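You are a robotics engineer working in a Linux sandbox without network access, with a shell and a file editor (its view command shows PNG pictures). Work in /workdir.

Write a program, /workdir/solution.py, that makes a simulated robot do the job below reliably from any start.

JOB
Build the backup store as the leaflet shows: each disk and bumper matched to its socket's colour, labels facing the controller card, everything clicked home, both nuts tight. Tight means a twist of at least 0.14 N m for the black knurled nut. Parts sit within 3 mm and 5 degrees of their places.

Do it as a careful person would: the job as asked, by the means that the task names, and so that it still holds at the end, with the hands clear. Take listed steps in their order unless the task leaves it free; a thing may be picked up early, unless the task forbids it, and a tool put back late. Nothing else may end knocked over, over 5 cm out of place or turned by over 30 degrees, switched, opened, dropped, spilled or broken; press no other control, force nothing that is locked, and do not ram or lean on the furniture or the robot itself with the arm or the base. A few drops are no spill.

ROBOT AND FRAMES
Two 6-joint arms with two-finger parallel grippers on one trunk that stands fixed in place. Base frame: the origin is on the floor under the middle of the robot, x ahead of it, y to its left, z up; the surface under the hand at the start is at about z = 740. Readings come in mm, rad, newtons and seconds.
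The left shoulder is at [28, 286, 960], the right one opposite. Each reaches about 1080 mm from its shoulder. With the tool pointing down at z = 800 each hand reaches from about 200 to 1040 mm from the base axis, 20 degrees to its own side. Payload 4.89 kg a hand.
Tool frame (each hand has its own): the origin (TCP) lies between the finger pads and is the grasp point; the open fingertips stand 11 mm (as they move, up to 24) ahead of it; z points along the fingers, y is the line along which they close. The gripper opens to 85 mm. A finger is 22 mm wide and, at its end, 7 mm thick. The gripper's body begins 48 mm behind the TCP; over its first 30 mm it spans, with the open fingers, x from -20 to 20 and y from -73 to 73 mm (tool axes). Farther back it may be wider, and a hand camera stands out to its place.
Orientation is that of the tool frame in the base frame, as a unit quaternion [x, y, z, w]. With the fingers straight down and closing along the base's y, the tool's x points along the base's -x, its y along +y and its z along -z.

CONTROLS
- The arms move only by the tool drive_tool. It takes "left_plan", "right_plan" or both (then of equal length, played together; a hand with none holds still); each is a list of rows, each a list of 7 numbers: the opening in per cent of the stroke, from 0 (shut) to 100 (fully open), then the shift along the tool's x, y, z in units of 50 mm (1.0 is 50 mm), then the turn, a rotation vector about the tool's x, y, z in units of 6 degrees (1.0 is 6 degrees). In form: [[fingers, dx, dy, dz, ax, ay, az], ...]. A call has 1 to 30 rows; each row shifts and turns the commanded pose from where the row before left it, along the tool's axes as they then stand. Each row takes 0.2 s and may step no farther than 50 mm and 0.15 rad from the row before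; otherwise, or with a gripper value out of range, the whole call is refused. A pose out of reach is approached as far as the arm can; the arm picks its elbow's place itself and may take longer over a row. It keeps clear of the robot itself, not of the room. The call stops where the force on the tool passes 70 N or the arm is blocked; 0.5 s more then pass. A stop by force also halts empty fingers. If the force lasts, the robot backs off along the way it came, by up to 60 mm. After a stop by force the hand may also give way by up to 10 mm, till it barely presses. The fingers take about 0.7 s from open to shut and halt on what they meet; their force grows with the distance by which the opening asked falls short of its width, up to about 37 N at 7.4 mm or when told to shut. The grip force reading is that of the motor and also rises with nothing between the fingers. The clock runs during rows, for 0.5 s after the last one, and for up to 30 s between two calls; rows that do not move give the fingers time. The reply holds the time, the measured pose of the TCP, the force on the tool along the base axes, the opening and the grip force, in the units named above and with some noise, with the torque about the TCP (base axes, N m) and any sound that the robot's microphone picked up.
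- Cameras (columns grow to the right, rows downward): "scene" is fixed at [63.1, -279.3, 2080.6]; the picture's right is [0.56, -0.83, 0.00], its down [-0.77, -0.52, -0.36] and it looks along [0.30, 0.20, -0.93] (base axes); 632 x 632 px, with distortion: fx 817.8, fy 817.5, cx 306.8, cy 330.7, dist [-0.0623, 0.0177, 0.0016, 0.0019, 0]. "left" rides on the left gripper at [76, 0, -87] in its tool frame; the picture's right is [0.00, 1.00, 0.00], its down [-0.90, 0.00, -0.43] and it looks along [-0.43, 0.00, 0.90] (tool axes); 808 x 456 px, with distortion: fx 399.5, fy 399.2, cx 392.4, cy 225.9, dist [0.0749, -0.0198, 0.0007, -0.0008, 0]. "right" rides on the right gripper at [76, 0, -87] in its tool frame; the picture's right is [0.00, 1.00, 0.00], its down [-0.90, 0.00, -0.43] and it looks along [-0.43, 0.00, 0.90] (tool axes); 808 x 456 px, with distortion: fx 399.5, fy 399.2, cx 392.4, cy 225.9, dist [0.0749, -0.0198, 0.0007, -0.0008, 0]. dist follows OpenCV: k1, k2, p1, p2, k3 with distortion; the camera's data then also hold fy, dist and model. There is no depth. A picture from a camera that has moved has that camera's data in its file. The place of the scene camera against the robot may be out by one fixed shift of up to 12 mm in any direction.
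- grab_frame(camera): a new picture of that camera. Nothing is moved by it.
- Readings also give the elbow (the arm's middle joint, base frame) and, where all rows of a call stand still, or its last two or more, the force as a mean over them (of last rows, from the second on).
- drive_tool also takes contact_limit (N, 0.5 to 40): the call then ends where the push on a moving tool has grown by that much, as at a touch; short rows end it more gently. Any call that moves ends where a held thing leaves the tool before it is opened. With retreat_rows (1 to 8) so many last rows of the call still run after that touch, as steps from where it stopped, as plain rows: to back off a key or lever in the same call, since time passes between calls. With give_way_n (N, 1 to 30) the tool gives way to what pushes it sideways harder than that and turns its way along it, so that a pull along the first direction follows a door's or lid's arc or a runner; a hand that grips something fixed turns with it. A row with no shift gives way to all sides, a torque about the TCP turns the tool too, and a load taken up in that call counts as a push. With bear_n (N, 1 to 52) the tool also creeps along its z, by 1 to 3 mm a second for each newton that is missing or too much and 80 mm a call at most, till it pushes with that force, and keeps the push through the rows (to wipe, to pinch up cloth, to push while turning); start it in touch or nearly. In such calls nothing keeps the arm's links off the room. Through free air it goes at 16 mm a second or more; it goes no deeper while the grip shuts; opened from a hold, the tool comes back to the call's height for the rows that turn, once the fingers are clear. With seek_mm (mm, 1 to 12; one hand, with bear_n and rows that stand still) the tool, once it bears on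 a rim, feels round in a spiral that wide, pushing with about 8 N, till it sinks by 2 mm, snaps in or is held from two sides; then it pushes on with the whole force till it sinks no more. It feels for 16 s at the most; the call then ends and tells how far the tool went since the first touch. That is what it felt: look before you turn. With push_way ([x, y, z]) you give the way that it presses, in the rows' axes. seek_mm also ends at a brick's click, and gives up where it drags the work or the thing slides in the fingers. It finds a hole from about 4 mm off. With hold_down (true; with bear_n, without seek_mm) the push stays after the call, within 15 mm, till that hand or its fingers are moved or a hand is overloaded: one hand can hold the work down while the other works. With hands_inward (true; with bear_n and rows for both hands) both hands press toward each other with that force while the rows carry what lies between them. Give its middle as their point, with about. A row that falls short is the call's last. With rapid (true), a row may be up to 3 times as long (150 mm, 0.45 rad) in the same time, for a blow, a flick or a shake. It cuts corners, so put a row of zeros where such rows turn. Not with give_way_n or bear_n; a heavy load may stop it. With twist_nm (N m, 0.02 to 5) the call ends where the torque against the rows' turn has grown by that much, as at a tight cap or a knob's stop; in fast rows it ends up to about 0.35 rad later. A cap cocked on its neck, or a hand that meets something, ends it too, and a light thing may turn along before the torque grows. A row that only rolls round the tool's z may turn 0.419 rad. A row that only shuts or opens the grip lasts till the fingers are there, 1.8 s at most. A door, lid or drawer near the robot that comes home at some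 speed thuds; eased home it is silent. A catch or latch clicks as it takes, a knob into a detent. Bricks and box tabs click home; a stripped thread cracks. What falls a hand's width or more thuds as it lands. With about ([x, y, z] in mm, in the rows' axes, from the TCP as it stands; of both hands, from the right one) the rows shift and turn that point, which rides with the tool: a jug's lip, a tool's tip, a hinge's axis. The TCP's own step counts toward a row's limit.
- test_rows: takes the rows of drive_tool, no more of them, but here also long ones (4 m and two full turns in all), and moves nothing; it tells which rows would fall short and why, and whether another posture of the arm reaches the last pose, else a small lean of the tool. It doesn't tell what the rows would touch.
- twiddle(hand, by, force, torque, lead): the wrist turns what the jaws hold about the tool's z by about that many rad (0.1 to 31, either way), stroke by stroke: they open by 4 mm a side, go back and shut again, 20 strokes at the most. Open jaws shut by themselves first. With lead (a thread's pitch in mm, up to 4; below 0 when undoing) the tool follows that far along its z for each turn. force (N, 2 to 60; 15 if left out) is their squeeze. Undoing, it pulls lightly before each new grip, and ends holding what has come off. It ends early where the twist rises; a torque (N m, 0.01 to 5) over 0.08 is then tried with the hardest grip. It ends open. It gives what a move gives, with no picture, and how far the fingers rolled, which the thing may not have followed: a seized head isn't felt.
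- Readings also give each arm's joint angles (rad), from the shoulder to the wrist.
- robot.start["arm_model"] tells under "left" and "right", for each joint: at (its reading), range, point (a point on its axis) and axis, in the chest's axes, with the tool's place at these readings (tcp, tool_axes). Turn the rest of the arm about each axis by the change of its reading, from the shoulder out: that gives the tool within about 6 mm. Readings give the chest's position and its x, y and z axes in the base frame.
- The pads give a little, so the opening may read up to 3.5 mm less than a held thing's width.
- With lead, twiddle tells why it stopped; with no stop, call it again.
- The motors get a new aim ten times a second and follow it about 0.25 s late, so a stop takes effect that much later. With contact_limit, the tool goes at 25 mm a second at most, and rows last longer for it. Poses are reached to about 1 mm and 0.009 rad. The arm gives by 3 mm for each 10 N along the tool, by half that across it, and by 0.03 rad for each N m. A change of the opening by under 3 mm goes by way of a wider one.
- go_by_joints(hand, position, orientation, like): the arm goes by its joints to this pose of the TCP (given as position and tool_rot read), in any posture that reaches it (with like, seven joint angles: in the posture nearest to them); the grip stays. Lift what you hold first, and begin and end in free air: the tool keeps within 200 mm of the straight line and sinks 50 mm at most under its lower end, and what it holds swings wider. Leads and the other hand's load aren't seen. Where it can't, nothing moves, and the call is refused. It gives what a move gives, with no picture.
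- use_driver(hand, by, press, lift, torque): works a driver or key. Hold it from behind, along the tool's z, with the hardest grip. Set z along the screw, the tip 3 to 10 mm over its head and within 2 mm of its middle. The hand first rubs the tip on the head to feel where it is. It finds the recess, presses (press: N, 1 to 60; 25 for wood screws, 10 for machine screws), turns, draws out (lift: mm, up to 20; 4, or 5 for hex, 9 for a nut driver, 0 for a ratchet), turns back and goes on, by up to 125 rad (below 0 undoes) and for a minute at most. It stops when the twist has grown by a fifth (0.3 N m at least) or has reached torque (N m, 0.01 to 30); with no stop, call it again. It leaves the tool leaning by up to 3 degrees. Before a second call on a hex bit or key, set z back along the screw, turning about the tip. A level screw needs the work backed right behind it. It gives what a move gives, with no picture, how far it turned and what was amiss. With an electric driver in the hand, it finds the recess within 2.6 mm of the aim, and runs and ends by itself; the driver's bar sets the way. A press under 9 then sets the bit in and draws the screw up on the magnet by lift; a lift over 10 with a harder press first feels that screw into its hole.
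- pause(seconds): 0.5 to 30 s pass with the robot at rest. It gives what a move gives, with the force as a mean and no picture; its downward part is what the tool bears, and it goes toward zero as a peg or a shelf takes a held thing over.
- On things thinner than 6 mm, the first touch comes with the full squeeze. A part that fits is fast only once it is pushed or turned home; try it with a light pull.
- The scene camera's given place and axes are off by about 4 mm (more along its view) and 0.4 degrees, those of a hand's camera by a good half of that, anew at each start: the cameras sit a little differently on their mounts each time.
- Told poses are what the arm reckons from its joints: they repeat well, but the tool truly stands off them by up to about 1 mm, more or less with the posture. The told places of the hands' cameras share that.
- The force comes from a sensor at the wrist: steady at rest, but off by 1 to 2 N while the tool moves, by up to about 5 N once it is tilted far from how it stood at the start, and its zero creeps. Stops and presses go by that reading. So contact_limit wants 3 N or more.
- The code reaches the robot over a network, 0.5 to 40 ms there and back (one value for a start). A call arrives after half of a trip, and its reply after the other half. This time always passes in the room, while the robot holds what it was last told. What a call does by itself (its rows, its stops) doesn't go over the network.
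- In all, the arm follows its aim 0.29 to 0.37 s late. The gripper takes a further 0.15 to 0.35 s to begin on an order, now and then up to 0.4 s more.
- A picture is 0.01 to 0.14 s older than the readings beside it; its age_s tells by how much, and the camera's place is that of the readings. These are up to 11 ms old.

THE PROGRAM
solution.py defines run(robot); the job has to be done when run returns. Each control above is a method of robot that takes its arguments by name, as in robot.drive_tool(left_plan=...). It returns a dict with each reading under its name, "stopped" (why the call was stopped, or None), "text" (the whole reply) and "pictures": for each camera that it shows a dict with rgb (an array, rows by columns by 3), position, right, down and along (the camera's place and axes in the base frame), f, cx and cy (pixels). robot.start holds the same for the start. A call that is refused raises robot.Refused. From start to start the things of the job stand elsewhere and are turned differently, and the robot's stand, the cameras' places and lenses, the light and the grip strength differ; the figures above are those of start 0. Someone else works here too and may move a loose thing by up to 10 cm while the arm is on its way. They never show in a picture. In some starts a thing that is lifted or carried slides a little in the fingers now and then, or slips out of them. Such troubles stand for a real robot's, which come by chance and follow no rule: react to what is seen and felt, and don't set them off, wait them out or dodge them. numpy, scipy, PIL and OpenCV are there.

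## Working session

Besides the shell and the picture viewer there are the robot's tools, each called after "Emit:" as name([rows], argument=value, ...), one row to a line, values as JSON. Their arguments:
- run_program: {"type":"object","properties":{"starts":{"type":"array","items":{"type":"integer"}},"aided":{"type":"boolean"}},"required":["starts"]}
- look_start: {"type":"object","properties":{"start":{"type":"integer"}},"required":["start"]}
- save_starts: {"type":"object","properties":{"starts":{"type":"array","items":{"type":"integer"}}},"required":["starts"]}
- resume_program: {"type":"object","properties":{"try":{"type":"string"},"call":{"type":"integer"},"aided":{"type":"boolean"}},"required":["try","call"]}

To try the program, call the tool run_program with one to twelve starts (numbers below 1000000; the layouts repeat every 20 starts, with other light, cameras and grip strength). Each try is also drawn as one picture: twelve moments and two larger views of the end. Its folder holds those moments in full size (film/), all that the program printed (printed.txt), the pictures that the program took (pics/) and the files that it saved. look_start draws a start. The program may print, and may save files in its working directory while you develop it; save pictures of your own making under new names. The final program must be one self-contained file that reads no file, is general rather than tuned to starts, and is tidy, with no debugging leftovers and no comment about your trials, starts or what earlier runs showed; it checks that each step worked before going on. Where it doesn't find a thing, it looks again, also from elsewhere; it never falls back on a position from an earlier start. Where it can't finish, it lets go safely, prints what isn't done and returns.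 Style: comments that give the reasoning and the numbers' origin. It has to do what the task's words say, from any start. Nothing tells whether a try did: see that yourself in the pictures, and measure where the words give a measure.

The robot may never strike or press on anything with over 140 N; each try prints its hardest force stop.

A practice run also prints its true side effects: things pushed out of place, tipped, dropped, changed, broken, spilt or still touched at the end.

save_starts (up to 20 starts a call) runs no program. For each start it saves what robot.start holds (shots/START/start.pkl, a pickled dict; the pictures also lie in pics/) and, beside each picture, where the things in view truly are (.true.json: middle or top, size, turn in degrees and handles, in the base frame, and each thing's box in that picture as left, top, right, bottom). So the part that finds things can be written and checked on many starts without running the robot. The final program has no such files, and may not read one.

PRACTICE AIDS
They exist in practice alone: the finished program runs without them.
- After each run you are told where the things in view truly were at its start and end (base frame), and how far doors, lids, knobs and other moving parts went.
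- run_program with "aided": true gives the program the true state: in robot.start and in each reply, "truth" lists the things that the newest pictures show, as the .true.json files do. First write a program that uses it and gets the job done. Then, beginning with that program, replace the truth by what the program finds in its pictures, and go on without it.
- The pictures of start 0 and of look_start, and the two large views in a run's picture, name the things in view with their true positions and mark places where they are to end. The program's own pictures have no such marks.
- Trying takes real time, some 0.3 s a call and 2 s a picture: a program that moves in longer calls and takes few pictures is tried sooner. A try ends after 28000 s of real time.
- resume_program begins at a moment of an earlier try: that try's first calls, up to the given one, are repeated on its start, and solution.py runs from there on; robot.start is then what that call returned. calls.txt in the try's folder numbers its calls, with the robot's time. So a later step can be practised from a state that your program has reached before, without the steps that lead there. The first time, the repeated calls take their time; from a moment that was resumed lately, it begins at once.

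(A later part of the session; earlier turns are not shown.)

View /workdir/v/a.png

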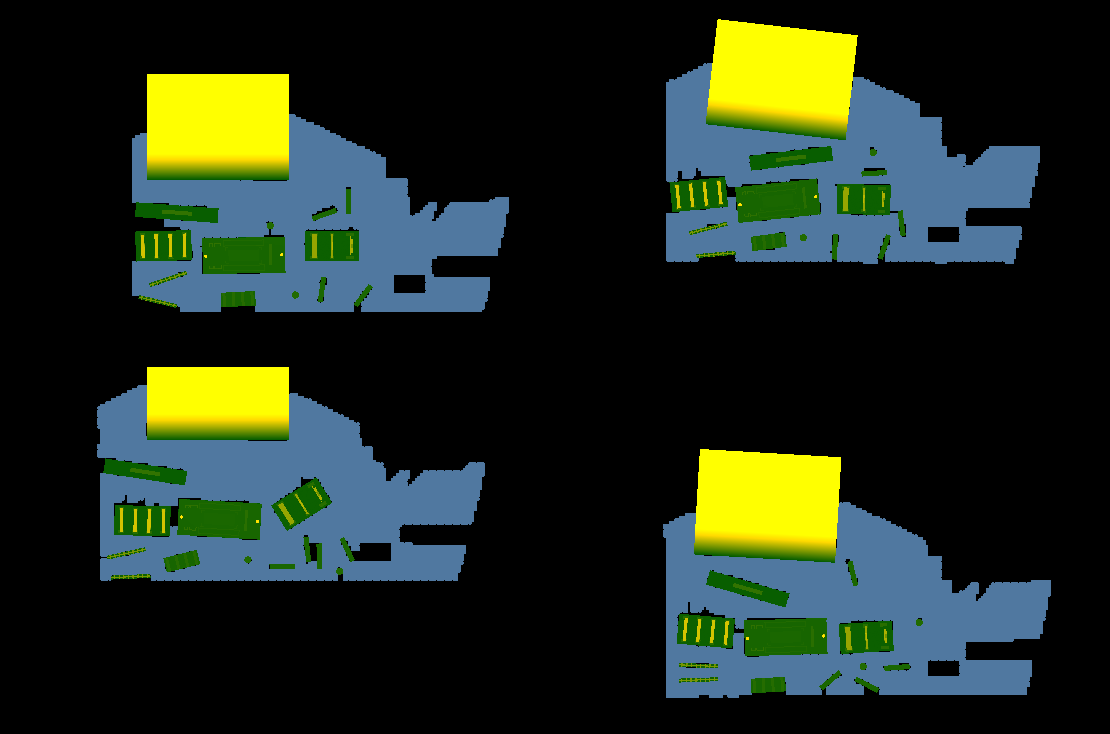

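```bash
cd /workdir; ls; wc -l src/*; cat dev/mk.sh dev/lg.sh; cat src/a_core.py src/b_shapes.py
```

```text
__pycache__
dev
o0
o1
pics
runs
shots
solution.py
src
src_old1
src_old2
src_old3
src_old4
start0
v
   73 src/a_core.py
  156 src/b_shapes.py
  230 src/c_vision.py
   97 src/d_parts.py
  208 src/e_search.py
  177 src/f_hand.py
  163 src/g_holds.py
  227 src/h_scene.py
  174 src/i_arms.py
  326 src/j_job.py
 1831 total
#!/bin/bash
# mk.sh [extra.py] : development build
cd /workdir; cat src/[a-z]_*.py dev/rec.py "$@" > solution.py; python3 -m py_compile solution.py
#!/bin/bash
# lg.sh run : the log without plain moves
grep -E '^[A-Z=]|heard|stopped|Trace' /workdir/runs/$1/log.txt | grep -v '^ .*TOUCH$' | cut -c1-${2:-170}
import dataclasses
import functools
import itertools

import cv2
import numpy as np
from scipy import ndimage
from scipy.spatial import KDTree
from scipy.spatial.transform import Rotation


# ------------------------------------------------------------------ poses
# A pose is a 4 x 4 matrix, in mm. Angles are in degrees unless a name says otherwise.

def pose(position=(0, 0, 0), turn=(0, 0, 0)):
    """The pose with this place and this rotation vector (degrees)."""
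    T = np.eye(4)
    T[:3, :3] = cv2.Rodrigues(np.radians(np.asarray(turn, float)))[0]
    T[:3, 3] = position
    return T


def shift(x=0., y=0., z=0.):
    return pose((x, y, z))


def spin(yaw):
    return pose(turn=(0, 0, yaw))


def inv(T):
    out = np.eye(4)
    out[:3, :3] = T[:3, :3].T
    out[:3, 3] = -T[:3, :3].T @ T[:3, 3]
    return out


def apply(T, points):
    return np.asarray(points, float) @ T[:3, :3].T + T[:3, 3]


def turn_of(T):
    return Rotation.from_matrix(T[:3, :3]).as_rotvec(degrees=True)


def yaw_of(T):
    return np.degrees(np.arctan2(T[1, 0], T[0, 0]))


def tilt_of(T):
    return np.degrees(np.arccos(np.clip(T[2, 2], -1, 1)))


def raised(T, z):
    """T at another height."""
    return shift(z=z - T[2, 3]) @ T


def wrap(angle):
    return (angle + 180.) % 360. - 180.


def norm(v):
    return np.sqrt(np.einsum('...i,...i', v, v))


def unit(v):
    return v / np.maximum(norm(v), 1e-9)[..., None]


def nudged(T, x, pivot):
    """T shifted by x[:3] and turned by x[3:] about the pivot, all in the frame that T maps into."""
    return shift(*(pivot + x[:3])) @ pose(turn=x[3:6]) @ shift(*-pivot) @ T


# ------------------------------------------------------------------ shapes

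BENCH_Z = 740.

# How the upward faces look once a picture is scaled so that the bench has its colour below.
# The last two are never searched for: one stands for any colour, and how dark a hollow looks depends on the light.
PAINT = dict(bench=(100, 135, 165), white=(185, 203, 211), black=(53, 56, 55), mat=(62, 66, 67), slate=(57, 66, 75),
             silver=(175, 194, 206), steel=(165, 176, 172), paper=(184, 199, 200), wood=(155, 135, 100),
             board=(52, 92, 62), olive=(84, 108, 68), maroon=(80, 49, 47), red=(165, 70, 66), green=(73, 147, 90),
             blue=(63, 110, 188), yellow=(204, 192, 63), knurl=(66, 69, 67), unknown=(0, 0, 0), hollow=(15, 15, 15))
PAINT_INDEX = {name: k for k, name in enumerate(PAINT)}
PAINT_RGB = np.array(list(PAINT.values()), float)
UNKNOWN = PAINT_INDEX['unknown']


def enter_boxes(boxes, origin, rays):
    """For boxes (each a low and a high corner) x rays: where the ray enters (inf: never); also for each axis alone."""
    steep = np.ascontiguousarray(1 / np.where(np.abs(rays) < 1e-9, 1e-9, rays).T)
    a, b = (boxes[:, 0] - origin)[:, :, None] * steep, (boxes[:, 1] - origin)[:, :, None] * steep
    first, last = np.minimum(a, b), np.maximum(a, b).min(1)
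    t = first.max(1)
    return np.where((t <= last) & (last > 0), t, np.inf), first


class Shape:
    """A thing made of boxes (paint, x0, x1, y0, y1, z0, z1) and upright rods (paint, x, y, radius, z0, z1).

    Boxes under blunt are rounded or bevelled in fact: they hide things, but give no edges to measure.
    hull (length, width, z0, z1) is the box that makes most of its outline, if that is not the first one."""

    def __init__(self, boxes=(), rods=(), blunt=(), spacing=2.5, hull=None):
        every = list(boxes) + list(blunt)
        self.boxes = np.sort(np.array([b[1:] for b in every], float).reshape(-1, 3, 2), 2).transpose(0, 2, 1)
        self.rods = np.array([r[1:] for r in rods], float).reshape(-1, 5)
        self.paints = np.array([PAINT_INDEX[p[0]] for p in every + list(rods)])
        around = [[(x - r, y - r, z0), (x + r, y + r, z1)] for x, y, r, z0, z1 in self.rods]
        self.blocks = np.r_[self.boxes, np.reshape(around, (-1, 2, 3))]
        self.centres, self.sizes = self.blocks.mean(1), np.ptp(self.blocks, axis=1)
        self.hull = self.blocks[0] if hull is None else np.reshape(block('', *hull)[1:], (3, 2)).T
        self.bounds = np.array([end(np.r_[self.hull, self.blocks.reshape(-1, 3)], 0) for end in (np.min, np.max)])
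        self.middle, self.length, self.spacing = self.bounds.mean(0), np.ptp(self.bounds, axis=0).max(), spacing
        self.corners = np.array(list(itertools.product(*self.bounds.T)))
        points, tangents = [np.zeros((0, 3))], [np.zeros((0, 3))]
        for box, axis in itertools.product(self.boxes[:len(boxes)], range(3)):
            spans = [self.stations(*box[:, k]) if k == axis else box[:, k] for k in range(3)]
            points.append(np.reshape(list(itertools.product(*spans)), (-1, 3)))
            tangents.append(np.tile(np.eye(3)[axis], (len(points[-1]), 1)))
        for x, y, r, z0, z1 in self.rods:
            angle = np.linspace(0, 2 * np.pi, max(12, int(4 * np.pi * r / spacing)), endpoint=False)
            for z in (z0, z1):
                points.append(np.c_[x + r * np.cos(angle), y + r * np.sin(angle), np.full(len(angle), z)])
                tangents.append(np.c_[-np.sin(angle), np.cos(angle), 0 * angle])
        self.points, self.tangents = np.concatenate(points), np.concatenate(tangents)

    def stations(self, low, high):
        """Places along an edge, away from its corners."""
        if high - low < 2.5:
            return np.zeros(0)
        count = int(np.clip(round((high - low) / self.spacing), 2, 30))
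        return low + (high - low) * (np.arange(count) + 1) / (count + 1)

    def distance(self, points):
        """How far points of the shape's frame lie outside it (below 0: inside); rods count as their boxes."""
        beyond = np.abs(np.ascontiguousarray(points.T) - self.centres[:, :, None]) - self.sizes[:, :, None] / 2
        return np.min(np.linalg.norm(np.maximum(beyond, 0), axis=1) + np.minimum(beyond.max(1), 0), 0)

    def skin(self):
        """Points strewn evenly and in no order over the surface, with their normals and paints."""
        random = np.random.default_rng(0)
        area = (self.sizes.prod(1)[:, None] / self.sizes).ravel()
        part, axis = np.divmod(random.choice(len(area), 8000, p=area / area.sum()), 3)
        normals = np.eye(3)[axis] * random.choice([-1, 1], (len(part), 1))
        within = np.where(normals == 0, random.uniform(-1, 1, normals.shape), normals)
        rod, flank = part >= len(self.boxes), (part >= len(self.boxes)) & (axis < 2)
        within[flank, :2] = normals[flank, :2] = unit(within[flank, :2])
        points = self.centres[part] + within * self.sizes[part] / 2
        bare = np.where(rod, norm(within[:, :2]) < 1.001, self.distance(points + .02 * normals) > 0)
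        return points[bare], normals[bare], self.paints[part[bare]]

    def kinds(self):
        """The paints that show on it."""
        return sorted(paint for paint in set(self.skin[2].tolist()) if paint < UNKNOWN)

    def edges(self, eye):
        """Points on the edges and their directions; a rod's flanks depend on where it is seen from."""
        points, tangents = [self.points], [self.tangents]
        for x, y, r, z0, z1 in self.rods:
            toward = np.arctan2(eye[1] - y, eye[0] - x)
            half = np.arccos(min(1., r / max(np.hypot(eye[0] - x, eye[1] - y), 1e-6)))
            z = self.stations(z0, z1)
            for angle in (toward - half, toward + half):
                points.append(np.c_[0 * z + x + r * np.cos(angle), 0 * z + y + r * np.sin(angle), z])
                tangents.append(np.tile([0., 0., 1.], (len(z), 1)))
        return np.concatenate(points), np.concatenate(tangents)

    def hit(self, origin, rays):
        """Distance, paint and normal where rays, in the shape's frame, meet it."""
        row = np.arange(len(rays))
        t, by_axis = enter_boxes(self.blocks, origin, rays)
        flank = np.zeros(t.shape, bool)
        for k, (x, y, r, z0, z1) in enumerate(self.rods, len(self.boxes)):
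            o, d = origin[:2] - (x, y), rays[:, :2]
            a, b = np.maximum(norm(d) ** 2, 1e-12), d @ o
            root = np.sqrt(np.maximum(b * b - a * (o @ o - r * r), 0))
            enter, leave = (-b - root) / a, (-b + root) / a
            flank[k] = enter > t[k] - 1e-6
            meet = np.maximum(enter, np.minimum(t[k], 1e6))
            z = origin[2] + meet * rays[:, 2]
            t[k] = np.where((root > 0) & (meet < leave) & (z > z0 - 1e-3) & (z < z1 + 1e-3), meet, np.inf)
        first = t.argmin(0)
        t, flank = t[first, row], flank[first, row]
        normal = -np.eye(3)[by_axis[first, :, row].argmax(1)] * np.sign(rays)
        normal[flank, :2] = unit(origin[:2] + np.minimum(t[flank, None], 1e6) * rays[flank, :2]
                                 - self.centres[first[flank], :2])
        return t, self.paints[first], normal * np.where(flank[:, None], (1, 1, 0), 1)


def mirrored(boxes, x=False, y=False):
    """The boxes with their mirror images in x and in y."""
    signs = itertools.product((1, -1) if x else (1,), (1, -1) if y else (1,))
    return [(p, a * x0, a * x1, b * y0, b * y1, z0, z1) for a, b in signs for p, x0, x1, y0, y1, z0, z1 in boxes]


def block(paint, length, width, z0, z1, x=0., y=0.):
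    return paint, x - length / 2, x + length / 2, y - width / 2, y + width / 2, z0, z1


def fingertip(opening):
    """How far the fingertips stand ahead of the TCP: each swings on a link 57 mm long (11 mm open, 24 shut)."""
    return np.sqrt(57. ** 2 - (opening / 2 - 5.) ** 2) - 32.3


def gripper_bodies(view):
    """What the hand's own fingers hide in its picture: the pads, their backing and the links, with a margin."""
    if view.tool is None:
        return []
    y, z = view.opening / 2, fingertip(view.opening)
    boxes = [('unknown', -12, 12, y - .3, y + 9, z - 39, z + 1), ('unknown', -10, 10, y + 6, y + 15, z - 39, z - 3),
             ('unknown', -21, 21, y - 1, y + 24, z - 60, z - 34), ('unknown', -21, 21, y, 78, z - 75, z - 42),
             ('unknown', -22, 22, -75, 75, -80, -38)]
    return [(Shape(blunt=mirrored(boxes, y=True)), view.tool)]


def overlap(shape, T, bodies):
    """The share of a shape's skin that would lie well inside other bodies or the bench."""
    points = apply(T, shape.skin[0][:200])
    within = points[:, 2] < BENCH_Z - 2
    for other, S in bodies:
        own = apply(inv(S), points)
        if np.all((own.max(0) > other.bounds[0]) & (own.min(0) < other.bounds[1])):
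            within |= other.distance(own) < -.7
    return within.mean()
```

```bash
cd /workdir; cat src/c_vision.py src/d_parts.py
```

```text
# ------------------------------------------------------------------ pictures

def balance(rgb):
    """The gains that give the bench, a picture's commonest bluish colour, its usual one."""
    coarse = cv2.resize(rgb, None, fx=.125, fy=.125, interpolation=cv2.INTER_AREA).reshape(-1, 3).astype(float) + 1
    blue, green = coarse[:, 2] / coarse[:, 0], coarse[:, 1] / coarse[:, 0]
    bench = coarse[(blue > 1.1) & (blue < 2.6) & (green > 1.08) & (coarse[:, 2] > .9 * coarse[:, 1])
                   & (coarse[:, 1] > 55)]
    if len(bench) < 50:
        return np.ones(3)
    tint = np.median(bench / bench[:, 1:2], 0)
    return PAINT['bench'] / (tint * np.percentile(bench[:, 1], 60))


@functools.lru_cache(2)
def lens_map(focal, centre, dist, size):
    """For each pixel of a picture without distortion, the pixel of the real one."""
    K = np.array([[focal[0], 0, centre[0]], [0, focal[1], centre[1]], [0, 0, 1]])
    return cv2.initUndistortRectifyMap(K, np.array(dist), None, K, size, cv2.CV_32FC2)[0]


class View:
    """One picture of a hand camera, with the camera's pose and the hand's pose and opening."""

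    def __init__(self, picture, hand=None, tool=None, opening=85.):
        self.hand, self.tool, self.opening = hand, tool, opening
        self.told = np.eye(4)
        axes = np.array([picture['right'], picture['down'], picture['along']], float).T
        self.told[:3, :3] = Rotation.from_matrix(axes).as_matrix()
        self.told[:3, 3] = picture['position']
        self.camera = self.told
        self.focal = np.array([picture['f'], picture.get('fy', picture['f'])], float)
        self.centre = np.array([picture['cx'], picture['cy']], float)
        self.dist = np.array(picture.get('dist', np.zeros(5)), float)
        self.rgb = np.ascontiguousarray(picture['rgb'])
        self.gain, self.size = balance(self.rgb).astype(np.float32), np.array(self.rgb.shape[1::-1])

    def evidence(self):
        return Evidence(self)

    def pixels(self, in_camera):
        """Where points given in the camera's frame show (OpenCV's lens model)."""
        depth = np.maximum(in_camera[..., 2], 1.)
        x, y = np.clip(in_camera[..., 0] / depth, -1.6, 1.6), np.clip(in_camera[..., 1] / depth, -1.2, 1.2)
        k1, k2, p1, p2, k3 = self.dist
        r = x * x + y * y
        gain = 1 + r * (k1 + r * (k2 + r * k3))
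        return self.centre + self.focal * np.stack([x * gain + 2 * p1 * x * y + p2 * (r + 2 * x * x),
                                                    y * gain + p1 * (r + 2 * y * y) + 2 * p2 * x * y], -1)

    def project(self, points):
        return self.pixels(apply(inv(self.camera), points))

    def rays(self, pixels):
        """Unit rays through pixels, in the base frame."""
        K = np.array([[self.focal[0], 0, self.centre[0]], [0, self.focal[1], self.centre[1]], [0, 0, 1]])
        flat = cv2.undistortPoints(np.asarray(pixels, float).reshape(-1, 1, 2), K, self.dist)[:, 0]
        return unit(np.c_[flat, np.ones(len(flat))]) @ self.camera[:3, :3].T

    def inside(self, pixels, margin=2):
        return np.all((pixels >= margin) & (pixels <= self.size - 1 - margin), -1)

    def sample(self, pixels):
        """The balanced colours at an array of pixels of any shape."""
        flat = pixels.reshape(-1, 2).astype(np.float32)
        grid = np.resize(flat, (len(flat) // 1024 + 1, 1024, 2))        # remap takes under 32767 a side
        out = cv2.remap(self.rgb, grid, None, cv2.INTER_LINEAR, borderMode=cv2.BORDER_REPLICATE)
        return out.reshape(-1, 3)[:len(flat)].reshape(*pixels.shape[:-1], 3) * self.gain


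# ------------------------------------------------------------------ fitting shapes to edges

def cast(bodies, origin, rays):
    """Distance, paint, face normal and number of what each ray meets first among (shape, pose) pairs (bench: -1)."""
    depth = np.where(rays[:, 2] < -1e-3, (BENCH_Z - origin[2]) / np.minimum(rays[:, 2], -1e-3), 1e4) + .3
    paint, body = np.full(len(rays), PAINT_INDEX['bench']), np.full(len(rays), -1)
    normal = np.tile([0., 0., 1.], (len(rays), 1))
    for k, (shape, T) in enumerate(bodies):
        o, d = apply(inv(T), origin), rays @ T[:3, :3]
        near = np.flatnonzero(np.isfinite(enter_boxes(shape.bounds[None], o, d)[0][0]))
        if len(near):
            t, p, n = shape.hit(o, d[near])
            first = t < depth[near]
            chosen = near[first]
            depth[chosen], paint[chosen], normal[chosen], body[chosen] = t[first], p[first], n[first] @ T[:3, :3].T, k
    return depth, paint, normal, body


def shaded(paint, normal):
    """The colour to expect: the light comes from above, so upright faces show about 0.6 as bright."""
    return PAINT_RGB[paint] * (.6 + .4 * np.maximum(normal[:, 2], -.3))[:, None]


class Outline:
    """The points of a shape's edges that a view should show, each with the change of colour across it."""

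    def __init__(self, view, shape, T, others, reach, clear=2.5):
        self.view = view
        eye = view.camera[:3, 3]
        points, tangents = shape.edges(apply(inv(T), eye))
        world = apply(T, points)
        at = view.project(world)
        along = view.project(apply(T, points + tangents)) - at
        end_on = norm(along) * norm(world - eye) / view.focal[0] < .15
        keep = view.inside(at, 4) & ~end_on & ((world - eye) @ view.camera[:3, 2] > 20)
        points, world, at, along = points[keep], world[keep], at[keep], unit(along[keep])
        across = along[:, ::-1] * [1, -1]
        self.points, self.at, self.across, self.change = points, at, across, np.zeros((len(at), 3))
        if not len(at):
            return
        bodies = [(shape, T)] + list(others) + gripper_bodies(view)
        steps = np.array([-clear, -.8, .8, clear])
        rays = np.r_[unit(world - eye), view.rays(at + steps[:, None, None] * across)]
        depth, paint, normal, body = cast(bodies, eye, rays)
        colour = shaded(paint, normal).reshape(5, -1, 3)
        paint, own = paint.reshape(5, -1), body.reshape(5, -1) == 0
        # What lies behind the shape is taken from the picture, just beyond where the edge is sought.
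        for side, near, far in ((-1, 2, 1), (1, 3, 4)):
            behind = view.sample(at + side * (reach + np.array([1., 2.]))[:, None, None] * across).mean(0)
            colour[near][~own[near]] = behind[~own[near]]
            colour[far][~own[far]] = behind[~own[far]]
        change = colour[3] - colour[2]
        # A second edge close by would pull the measure toward itself, unless it is much the fainter one.
        crowd = np.maximum(norm(colour[1] - colour[2]), norm(colour[4] - colour[3]))
        hidden = (paint == UNKNOWN) & (own | (body.reshape(5, -1) > len(others)))
        keep = ((depth[:len(at)] > norm(world - eye) - 1.) & (norm(change) > 18) & (crowd < .45 * norm(change))
                & ~hidden.any(0) & (own[2] | own[3]))
        self.points, self.at, self.across, self.change = points[keep], at[keep], across[keep], change[keep]

    def profile(self, reach):
        """Offsets across each edge (px) and how steeply the picture changes there in the expected way."""
        offsets = np.arange(-reach - 1, reach + 1.01, .5)
        along = self.across[:, ::-1] * [-1, 1]
        pixels = (self.at[:, None, None] + offsets[None, :, None, None] * self.across[:, None, None]
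                  + np.array([-2, -.7, .7, 2])[None, None, :, None] * along[:, None, None])
        level = np.einsum('nkc,nc->nk', self.view.sample(pixels).mean(2), unit(self.change))
        return offsets[1:-1], level[:, 2:] - level[:, :-2]

    def match(self, reach):
        """Find each edge within reach px: sets found (pixels) and weight (0 where none shows)."""
        self.found, self.weight = self.at, np.zeros(len(self.at))
        if not len(self.at):
            return self
        offsets, slope = self.profile(reach)
        middle = slope[:, 1:-1]
        peak = (middle >= slope[:, :-2]) & (middle > slope[:, 2:])
        # A blurred edge climbs by about 0.4 of its step per px; steeper ones are no likelier to be ours.
        usual = .4 * norm(self.change)[:, None]
        merit = peak * np.minimum(middle, usual) * np.exp(-.5 * (offsets[1:-1] / reach) ** 2)
        best, row = merit.argmax(1) + 1, np.arange(len(slope))
        before, top, after = slope[row, best - 1], slope[row, best], slope[row, best + 1]
        fine = np.clip(.5 * (before - after) / np.minimum(before - 2 * top + after, -1e-6), -1, 1)
        self.found = self.at + (offsets[best] + .5 * fine)[:, None] * self.across
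        shows = (merit.max(1) > 0) & (top > np.maximum(3., .18 * usual[:, 0]))
        self.weight = shows * np.clip(top / 20., .2, 1.)
        return self

    def misses(self, in_camera):
        """Distance (px) from each edge, with the shape at this pose in the camera's frame, to the one found."""
        return np.sum((self.view.pixels(apply(in_camera, self.points)) - self.found) * self.across, 1)


def solve(misses, weight, x, sigma, scale):
    """Robust least squares (Tukey's weights, cut off at scale px), with x drawn to 0 by its spread sigma.

    An edge point counts as good to 0.6 px: neighbours share their errors."""
    free = np.flatnonzero(sigma > 0)
    x = x.copy()
    for cut in (2.5 * scale, 1.5 * scale, scale, scale):
        r = misses(x)
        J = np.array([(misses(x + 1e-3 * np.eye(len(x))[k]) - r) / 1e-3 for k in free]).T
        w = weight * np.maximum(1 - (r / cut) ** 2, 0) ** 2 / .6 ** 2
        H = J.T @ (w[:, None] * J) + np.diag(sigma[free] ** -2.)
        x[free] -= np.linalg.solve(H, J.T @ (w * r) + x[free] / sigma[free] ** 2)
    return x


class Fit:
    """A shape's pose refined on the edges in some views.

    sigma is how far the guess may be off: mm along, then degrees about, the axes of frame (0: not at all).
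    riders are further shapes, with their poses in the shape's frame, that move with it.
    share is the part of the expected edge points that were found within 1 px."""

    def __init__(self, views, shape, guess, sigma, others=(), reaches=(6, 3, 1.5), frame=np.eye(4), riders=()):
        sigma = np.asarray(sigma, float)
        pivot = apply(inv(frame) @ guess, shape.middle)
        members = [(shape, np.eye(4))] + list(riders)

        def placed(x):
            return frame @ nudged(inv(frame) @ guess, x, pivot)

        def misses(x):
            T = placed(x)
            return np.concatenate([o.misses(inv(o.view.camera) @ T @ S) for o, S in self.outlines])

        x = np.zeros(6)
        for reach in reaches:
            bodies = [(member, placed(x) @ S) for member, S in members]
            self.outlines = [(Outline(v, *bodies[k], bodies[:k] + bodies[k + 1:] + list(others), reach).match(reach), S)
                             for v in views for k, (_, S) in enumerate(members)]
            weight = np.concatenate([o.weight for o, _ in self.outlines])
            x = solve(misses, weight, x, sigma, max(.5 * reach, 1.))
        self.pose, self.expected, self.found = placed(x), len(weight), np.sum((np.abs(misses(x)) < 1) & (weight > 0))
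        self.share = self.found / (self.expected + 10)          # few edges prove little


def calibrate(views, base, mount):
    """The camera's true place on the hand and the base's pose, from views of the base from several sides."""
    sigma = np.array([3, 3, .1, .05, .05, 2] + [3, 3, 3, .5, .5, .5])       # the base lies flat on the bench

    def placed(x):
        return nudged(base, x[:6], base[:3, 3]), mount @ pose(x[6:9], x[9:])

    def misses(x):
        T, camera = placed(x)
        return np.concatenate([o.misses(inv(o.view.tool @ camera) @ T) for o in outlines])

    x = np.zeros(12)
    for reach in (8, 4, 2, 1.5, None):
        for view in views:
            view.camera = view.tool @ placed(x)[1]
        if reach:
            outlines = [Outline(v, BASE, placed(x)[0], (), reach).match(reach) for v in views]
            weight = np.concatenate([o.weight for o in outlines])
            x = solve(misses, weight, x, sigma, max(.5 * reach, 1.))
    return *placed(x), np.mean((np.abs(misses(x)) < 1) & (weight > 0))


# ------------------------------------------------------------------ the parts
# Sizes are measured in the hand cameras' pictures. Each part's origin is the middle of its foot, and its x points
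# the way the base's x does once it is seated: from the fan toward the card.

PLATE = 12.                                     # the base plate's thickness
POST_X, POST_SHOULDER, POST_TOP = 114., 132., 147.
WALL_Y, FAN_X, FILTER_X, CARD_X = 37.4, -78., -98., 80.
SOCKET_X = dict(red=-42., green=-14., blue=14., yellow=42.)


def fence(x0, x1, y0, y1, height, outer):
    """A piece of a black guide on the base, 3 mm thick; its top slopes in, leaving 1 mm along the outer side."""
    rim = dict(x0=(x0, x0 + 1, y0, y1), x1=(x1 - 1, x1, y0, y1), y0=(x0, x1, y0, y0 + 1), y1=(x0, x1, y1 - 1, y1))
    return [('black', x0, x1, y0, y1, PLATE, PLATE + height - 1.5),
            ('black', *rim[outer], PLATE + height - 1.5, PLATE + height)]


def bracket(x, width):
    """The U-shaped guide at one side of the fan or the filter."""
    x0, x1 = x - width / 2 - 3.4, x + width / 2 + 3.4
    return (fence(x0, x0 + 3, 28.5, 38.4, 12.6, 'x0') + fence(x1 - 3, x1, 28.5, 38.4, 12.6, 'x1')
            + fence(x0, x1, 35.4, 38.4, 12.6, 'y1'))


BASE = Shape(
    [block('white', 247.4, 107.4, 0, PLATE), block('mat', 92, 34, PLATE, 13.3)]
    + mirrored(fence(-62.3, 62.3, 28.1, 31.1, 5.3, 'y0') + fence(-62.3, 62.3, 43.7, 46.7, 5.3, 'y1')
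               + bracket(FAN_X, 15) + bracket(FILTER_X, 6), y=True)
    + mirrored(fence(59.3, 62.3, 28.1, 46.7, 5.3, 'x1') + fence(52.4, 55.4, 15.5, 25.4, 4.6, 'x1')
               + fence(45.5, 55.4, 22.4, 25.4, 4.6, 'y1'), x=True, y=True),
    rods=[('steel', x, 0, *size) for x in (-POST_X, POST_X)
          for size in ((4.9, PLATE, POST_SHOULDER), (2.4, POST_SHOULDER, POST_TOP))],
    blunt=[block('unknown', 8, 63, PLATE, 21, CARD_X), block('unknown', 248.4, 108.4, 0, 1)]
    + mirrored([('unknown', 118, 124.2, 48, 54.2, 0, PLATE + .2)], x=True, y=True))


def far_base_shape(covered):
    """The base as it shows from afar, where its thin guides and posts are no help, less some boxes that cover it."""
    return Shape([block('white', 247.4, 107.4, 0, PLATE), block('mat', 92, 34, PLATE, 13.3)],
                 blunt=mirrored([('unknown', -106, 106, 22, 48, PLATE, 13)], y=True) + covered)


BACKPLANE = Shape([block('board', 103.8, 43.8, 0, 1.6)]
                  + [block(colour, 8.9, 41.9, 1.6, 8.5, x) for colour, x in SOCKET_X.items()],
                  blunt=[block('unknown', 3, 32, 8.5, 8.55, x) for x in SOCKET_X.values()])

WALL = Shape([block('slate', 117.6, 12, 0, 8.5), block('slate', 117.4, 3.3, 8.5, 60.3), block('slate', 117.4, 1, 60.3, 62)]
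             + [block('slate', *size, x + side * 7.4) for x in SOCKET_X.values() for side in (-1, 1)
                for size in ((3.7, 11.8, 8.5, 59.4), (1, 11.5, 59.4, 62))], hull=(117.6, 12, 0, 62))

FAN = Shape([block('black', 15.2, 69.6, 0, 69.6)],
            blunt=[block('unknown', 15.3, 62, 10, 60), block('unknown', 15.3, 50, 4, 66),
                   block('black', 15.4, 16, 25, 45), block('paper', .1, 10, 25.5, 44.5, 7.7)])

FILTER = Shape([block('white', 6, 70.3, 0, 69), block('white', 3.6, 24, 69, 88), block('mat', 6.1, 59.8, 7.5, 64)],
               blunt=[block('unknown', 6.2, 3, 7.5, 64)])

CARD = Shape([block('olive', 1.6, 56.4, 0, 80), block('maroon', .1, 56.4, 5, 80, .8)]
             + [block('white', 6.1, 14.1, 63, 80, 3.85, y) for y in (-14.1, 14.1)],
             blunt=[block('unknown', 6, 25, 27, 52, 3.8), block('unknown', 1.8, 56.5, 0, 6)])


def disk_shape(colour):
    return Shape([block('silver', 9.55, 70.3, 0, 99.5), block(colour, 9.65, 62, 72, 89.2),
                  block('board', .1, 60.3, 1, 41, -4.8)], blunt=[block('paper', .1, 59, 20, 67, 4.8)])


def racked_disk_shape(colour):
    """A disk among its neighbours in the rack, which hide its lower part."""
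    return Shape([block('silver', 9.55, 70.3, 0, 99.5), block(colour, 9.65, 62, 72, 89.2)],
                 blunt=[block('unknown', 9.7, 70.4, 0, 70)])


def bumper_shape(colour):
    """A cap, and under it a skirt round the pocket that takes the disk. Its rounded edges show inside its hull."""
    return Shape([block(colour, 15.3, 75.9, 6, 13.1), block('hollow', 10.4, 71, 5.9, 6)]
                 + mirrored([(colour, 5.2, 7.4, -37.9, 37.9, .9, 6)], x=True)
                 + mirrored([(colour, -5.2, 5.2, 35.5, 37.9, .9, 6)], y=True), hull=(15.3, 75.8, 0, 13.7))


BAR = Shape([block('white', 248, 44, 0, 4.2), block('black', 89.8, 12, 18, 25.2)]
            + [block('black', 9.8, 12, 4.2, 18, x) for x in (-40, 40)],
            blunt=mirrored([('unknown', 118, 124.2, 16, 22.2, 0, 4.3)], x=True, y=True),
            rods=[('black', x, 0, 2.8, 4.2, 4.25) for x in (-POST_X, POST_X)])

NUT = Shape(rods=[('knurl', 0, 0, 10.8, 5.3, 17), ('knurl', 0, 0, 6, 0, 5.3), ('hollow', 0, 0, 2.6, 16, 17.02)],
            spacing=2.)

# The wooden stands on which parts wait; they matter only as things to keep clear of.
RACK_FLOOR, RACK_RIM = 6., 14.
DISK_RACK = Shape(blunt=[block('wood', 168, 90, 0, 6)]
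                  + mirrored([block('wood', 16, 10, 6, 20, x, 34) for x in (21, 63)], x=True, y=True))
FAN_RACK = Shape(blunt=[block('wood', 160, 90, 0, 6)]
                 + mirrored([block('wood', 22, 10, 6, 20, 54, 34), block('wood', 13, 10, 6, 20, 0, 34)], x=True, y=True))
BLOCK = Shape(blunt=[block('wood', 80, 30, 0, 10)])
```

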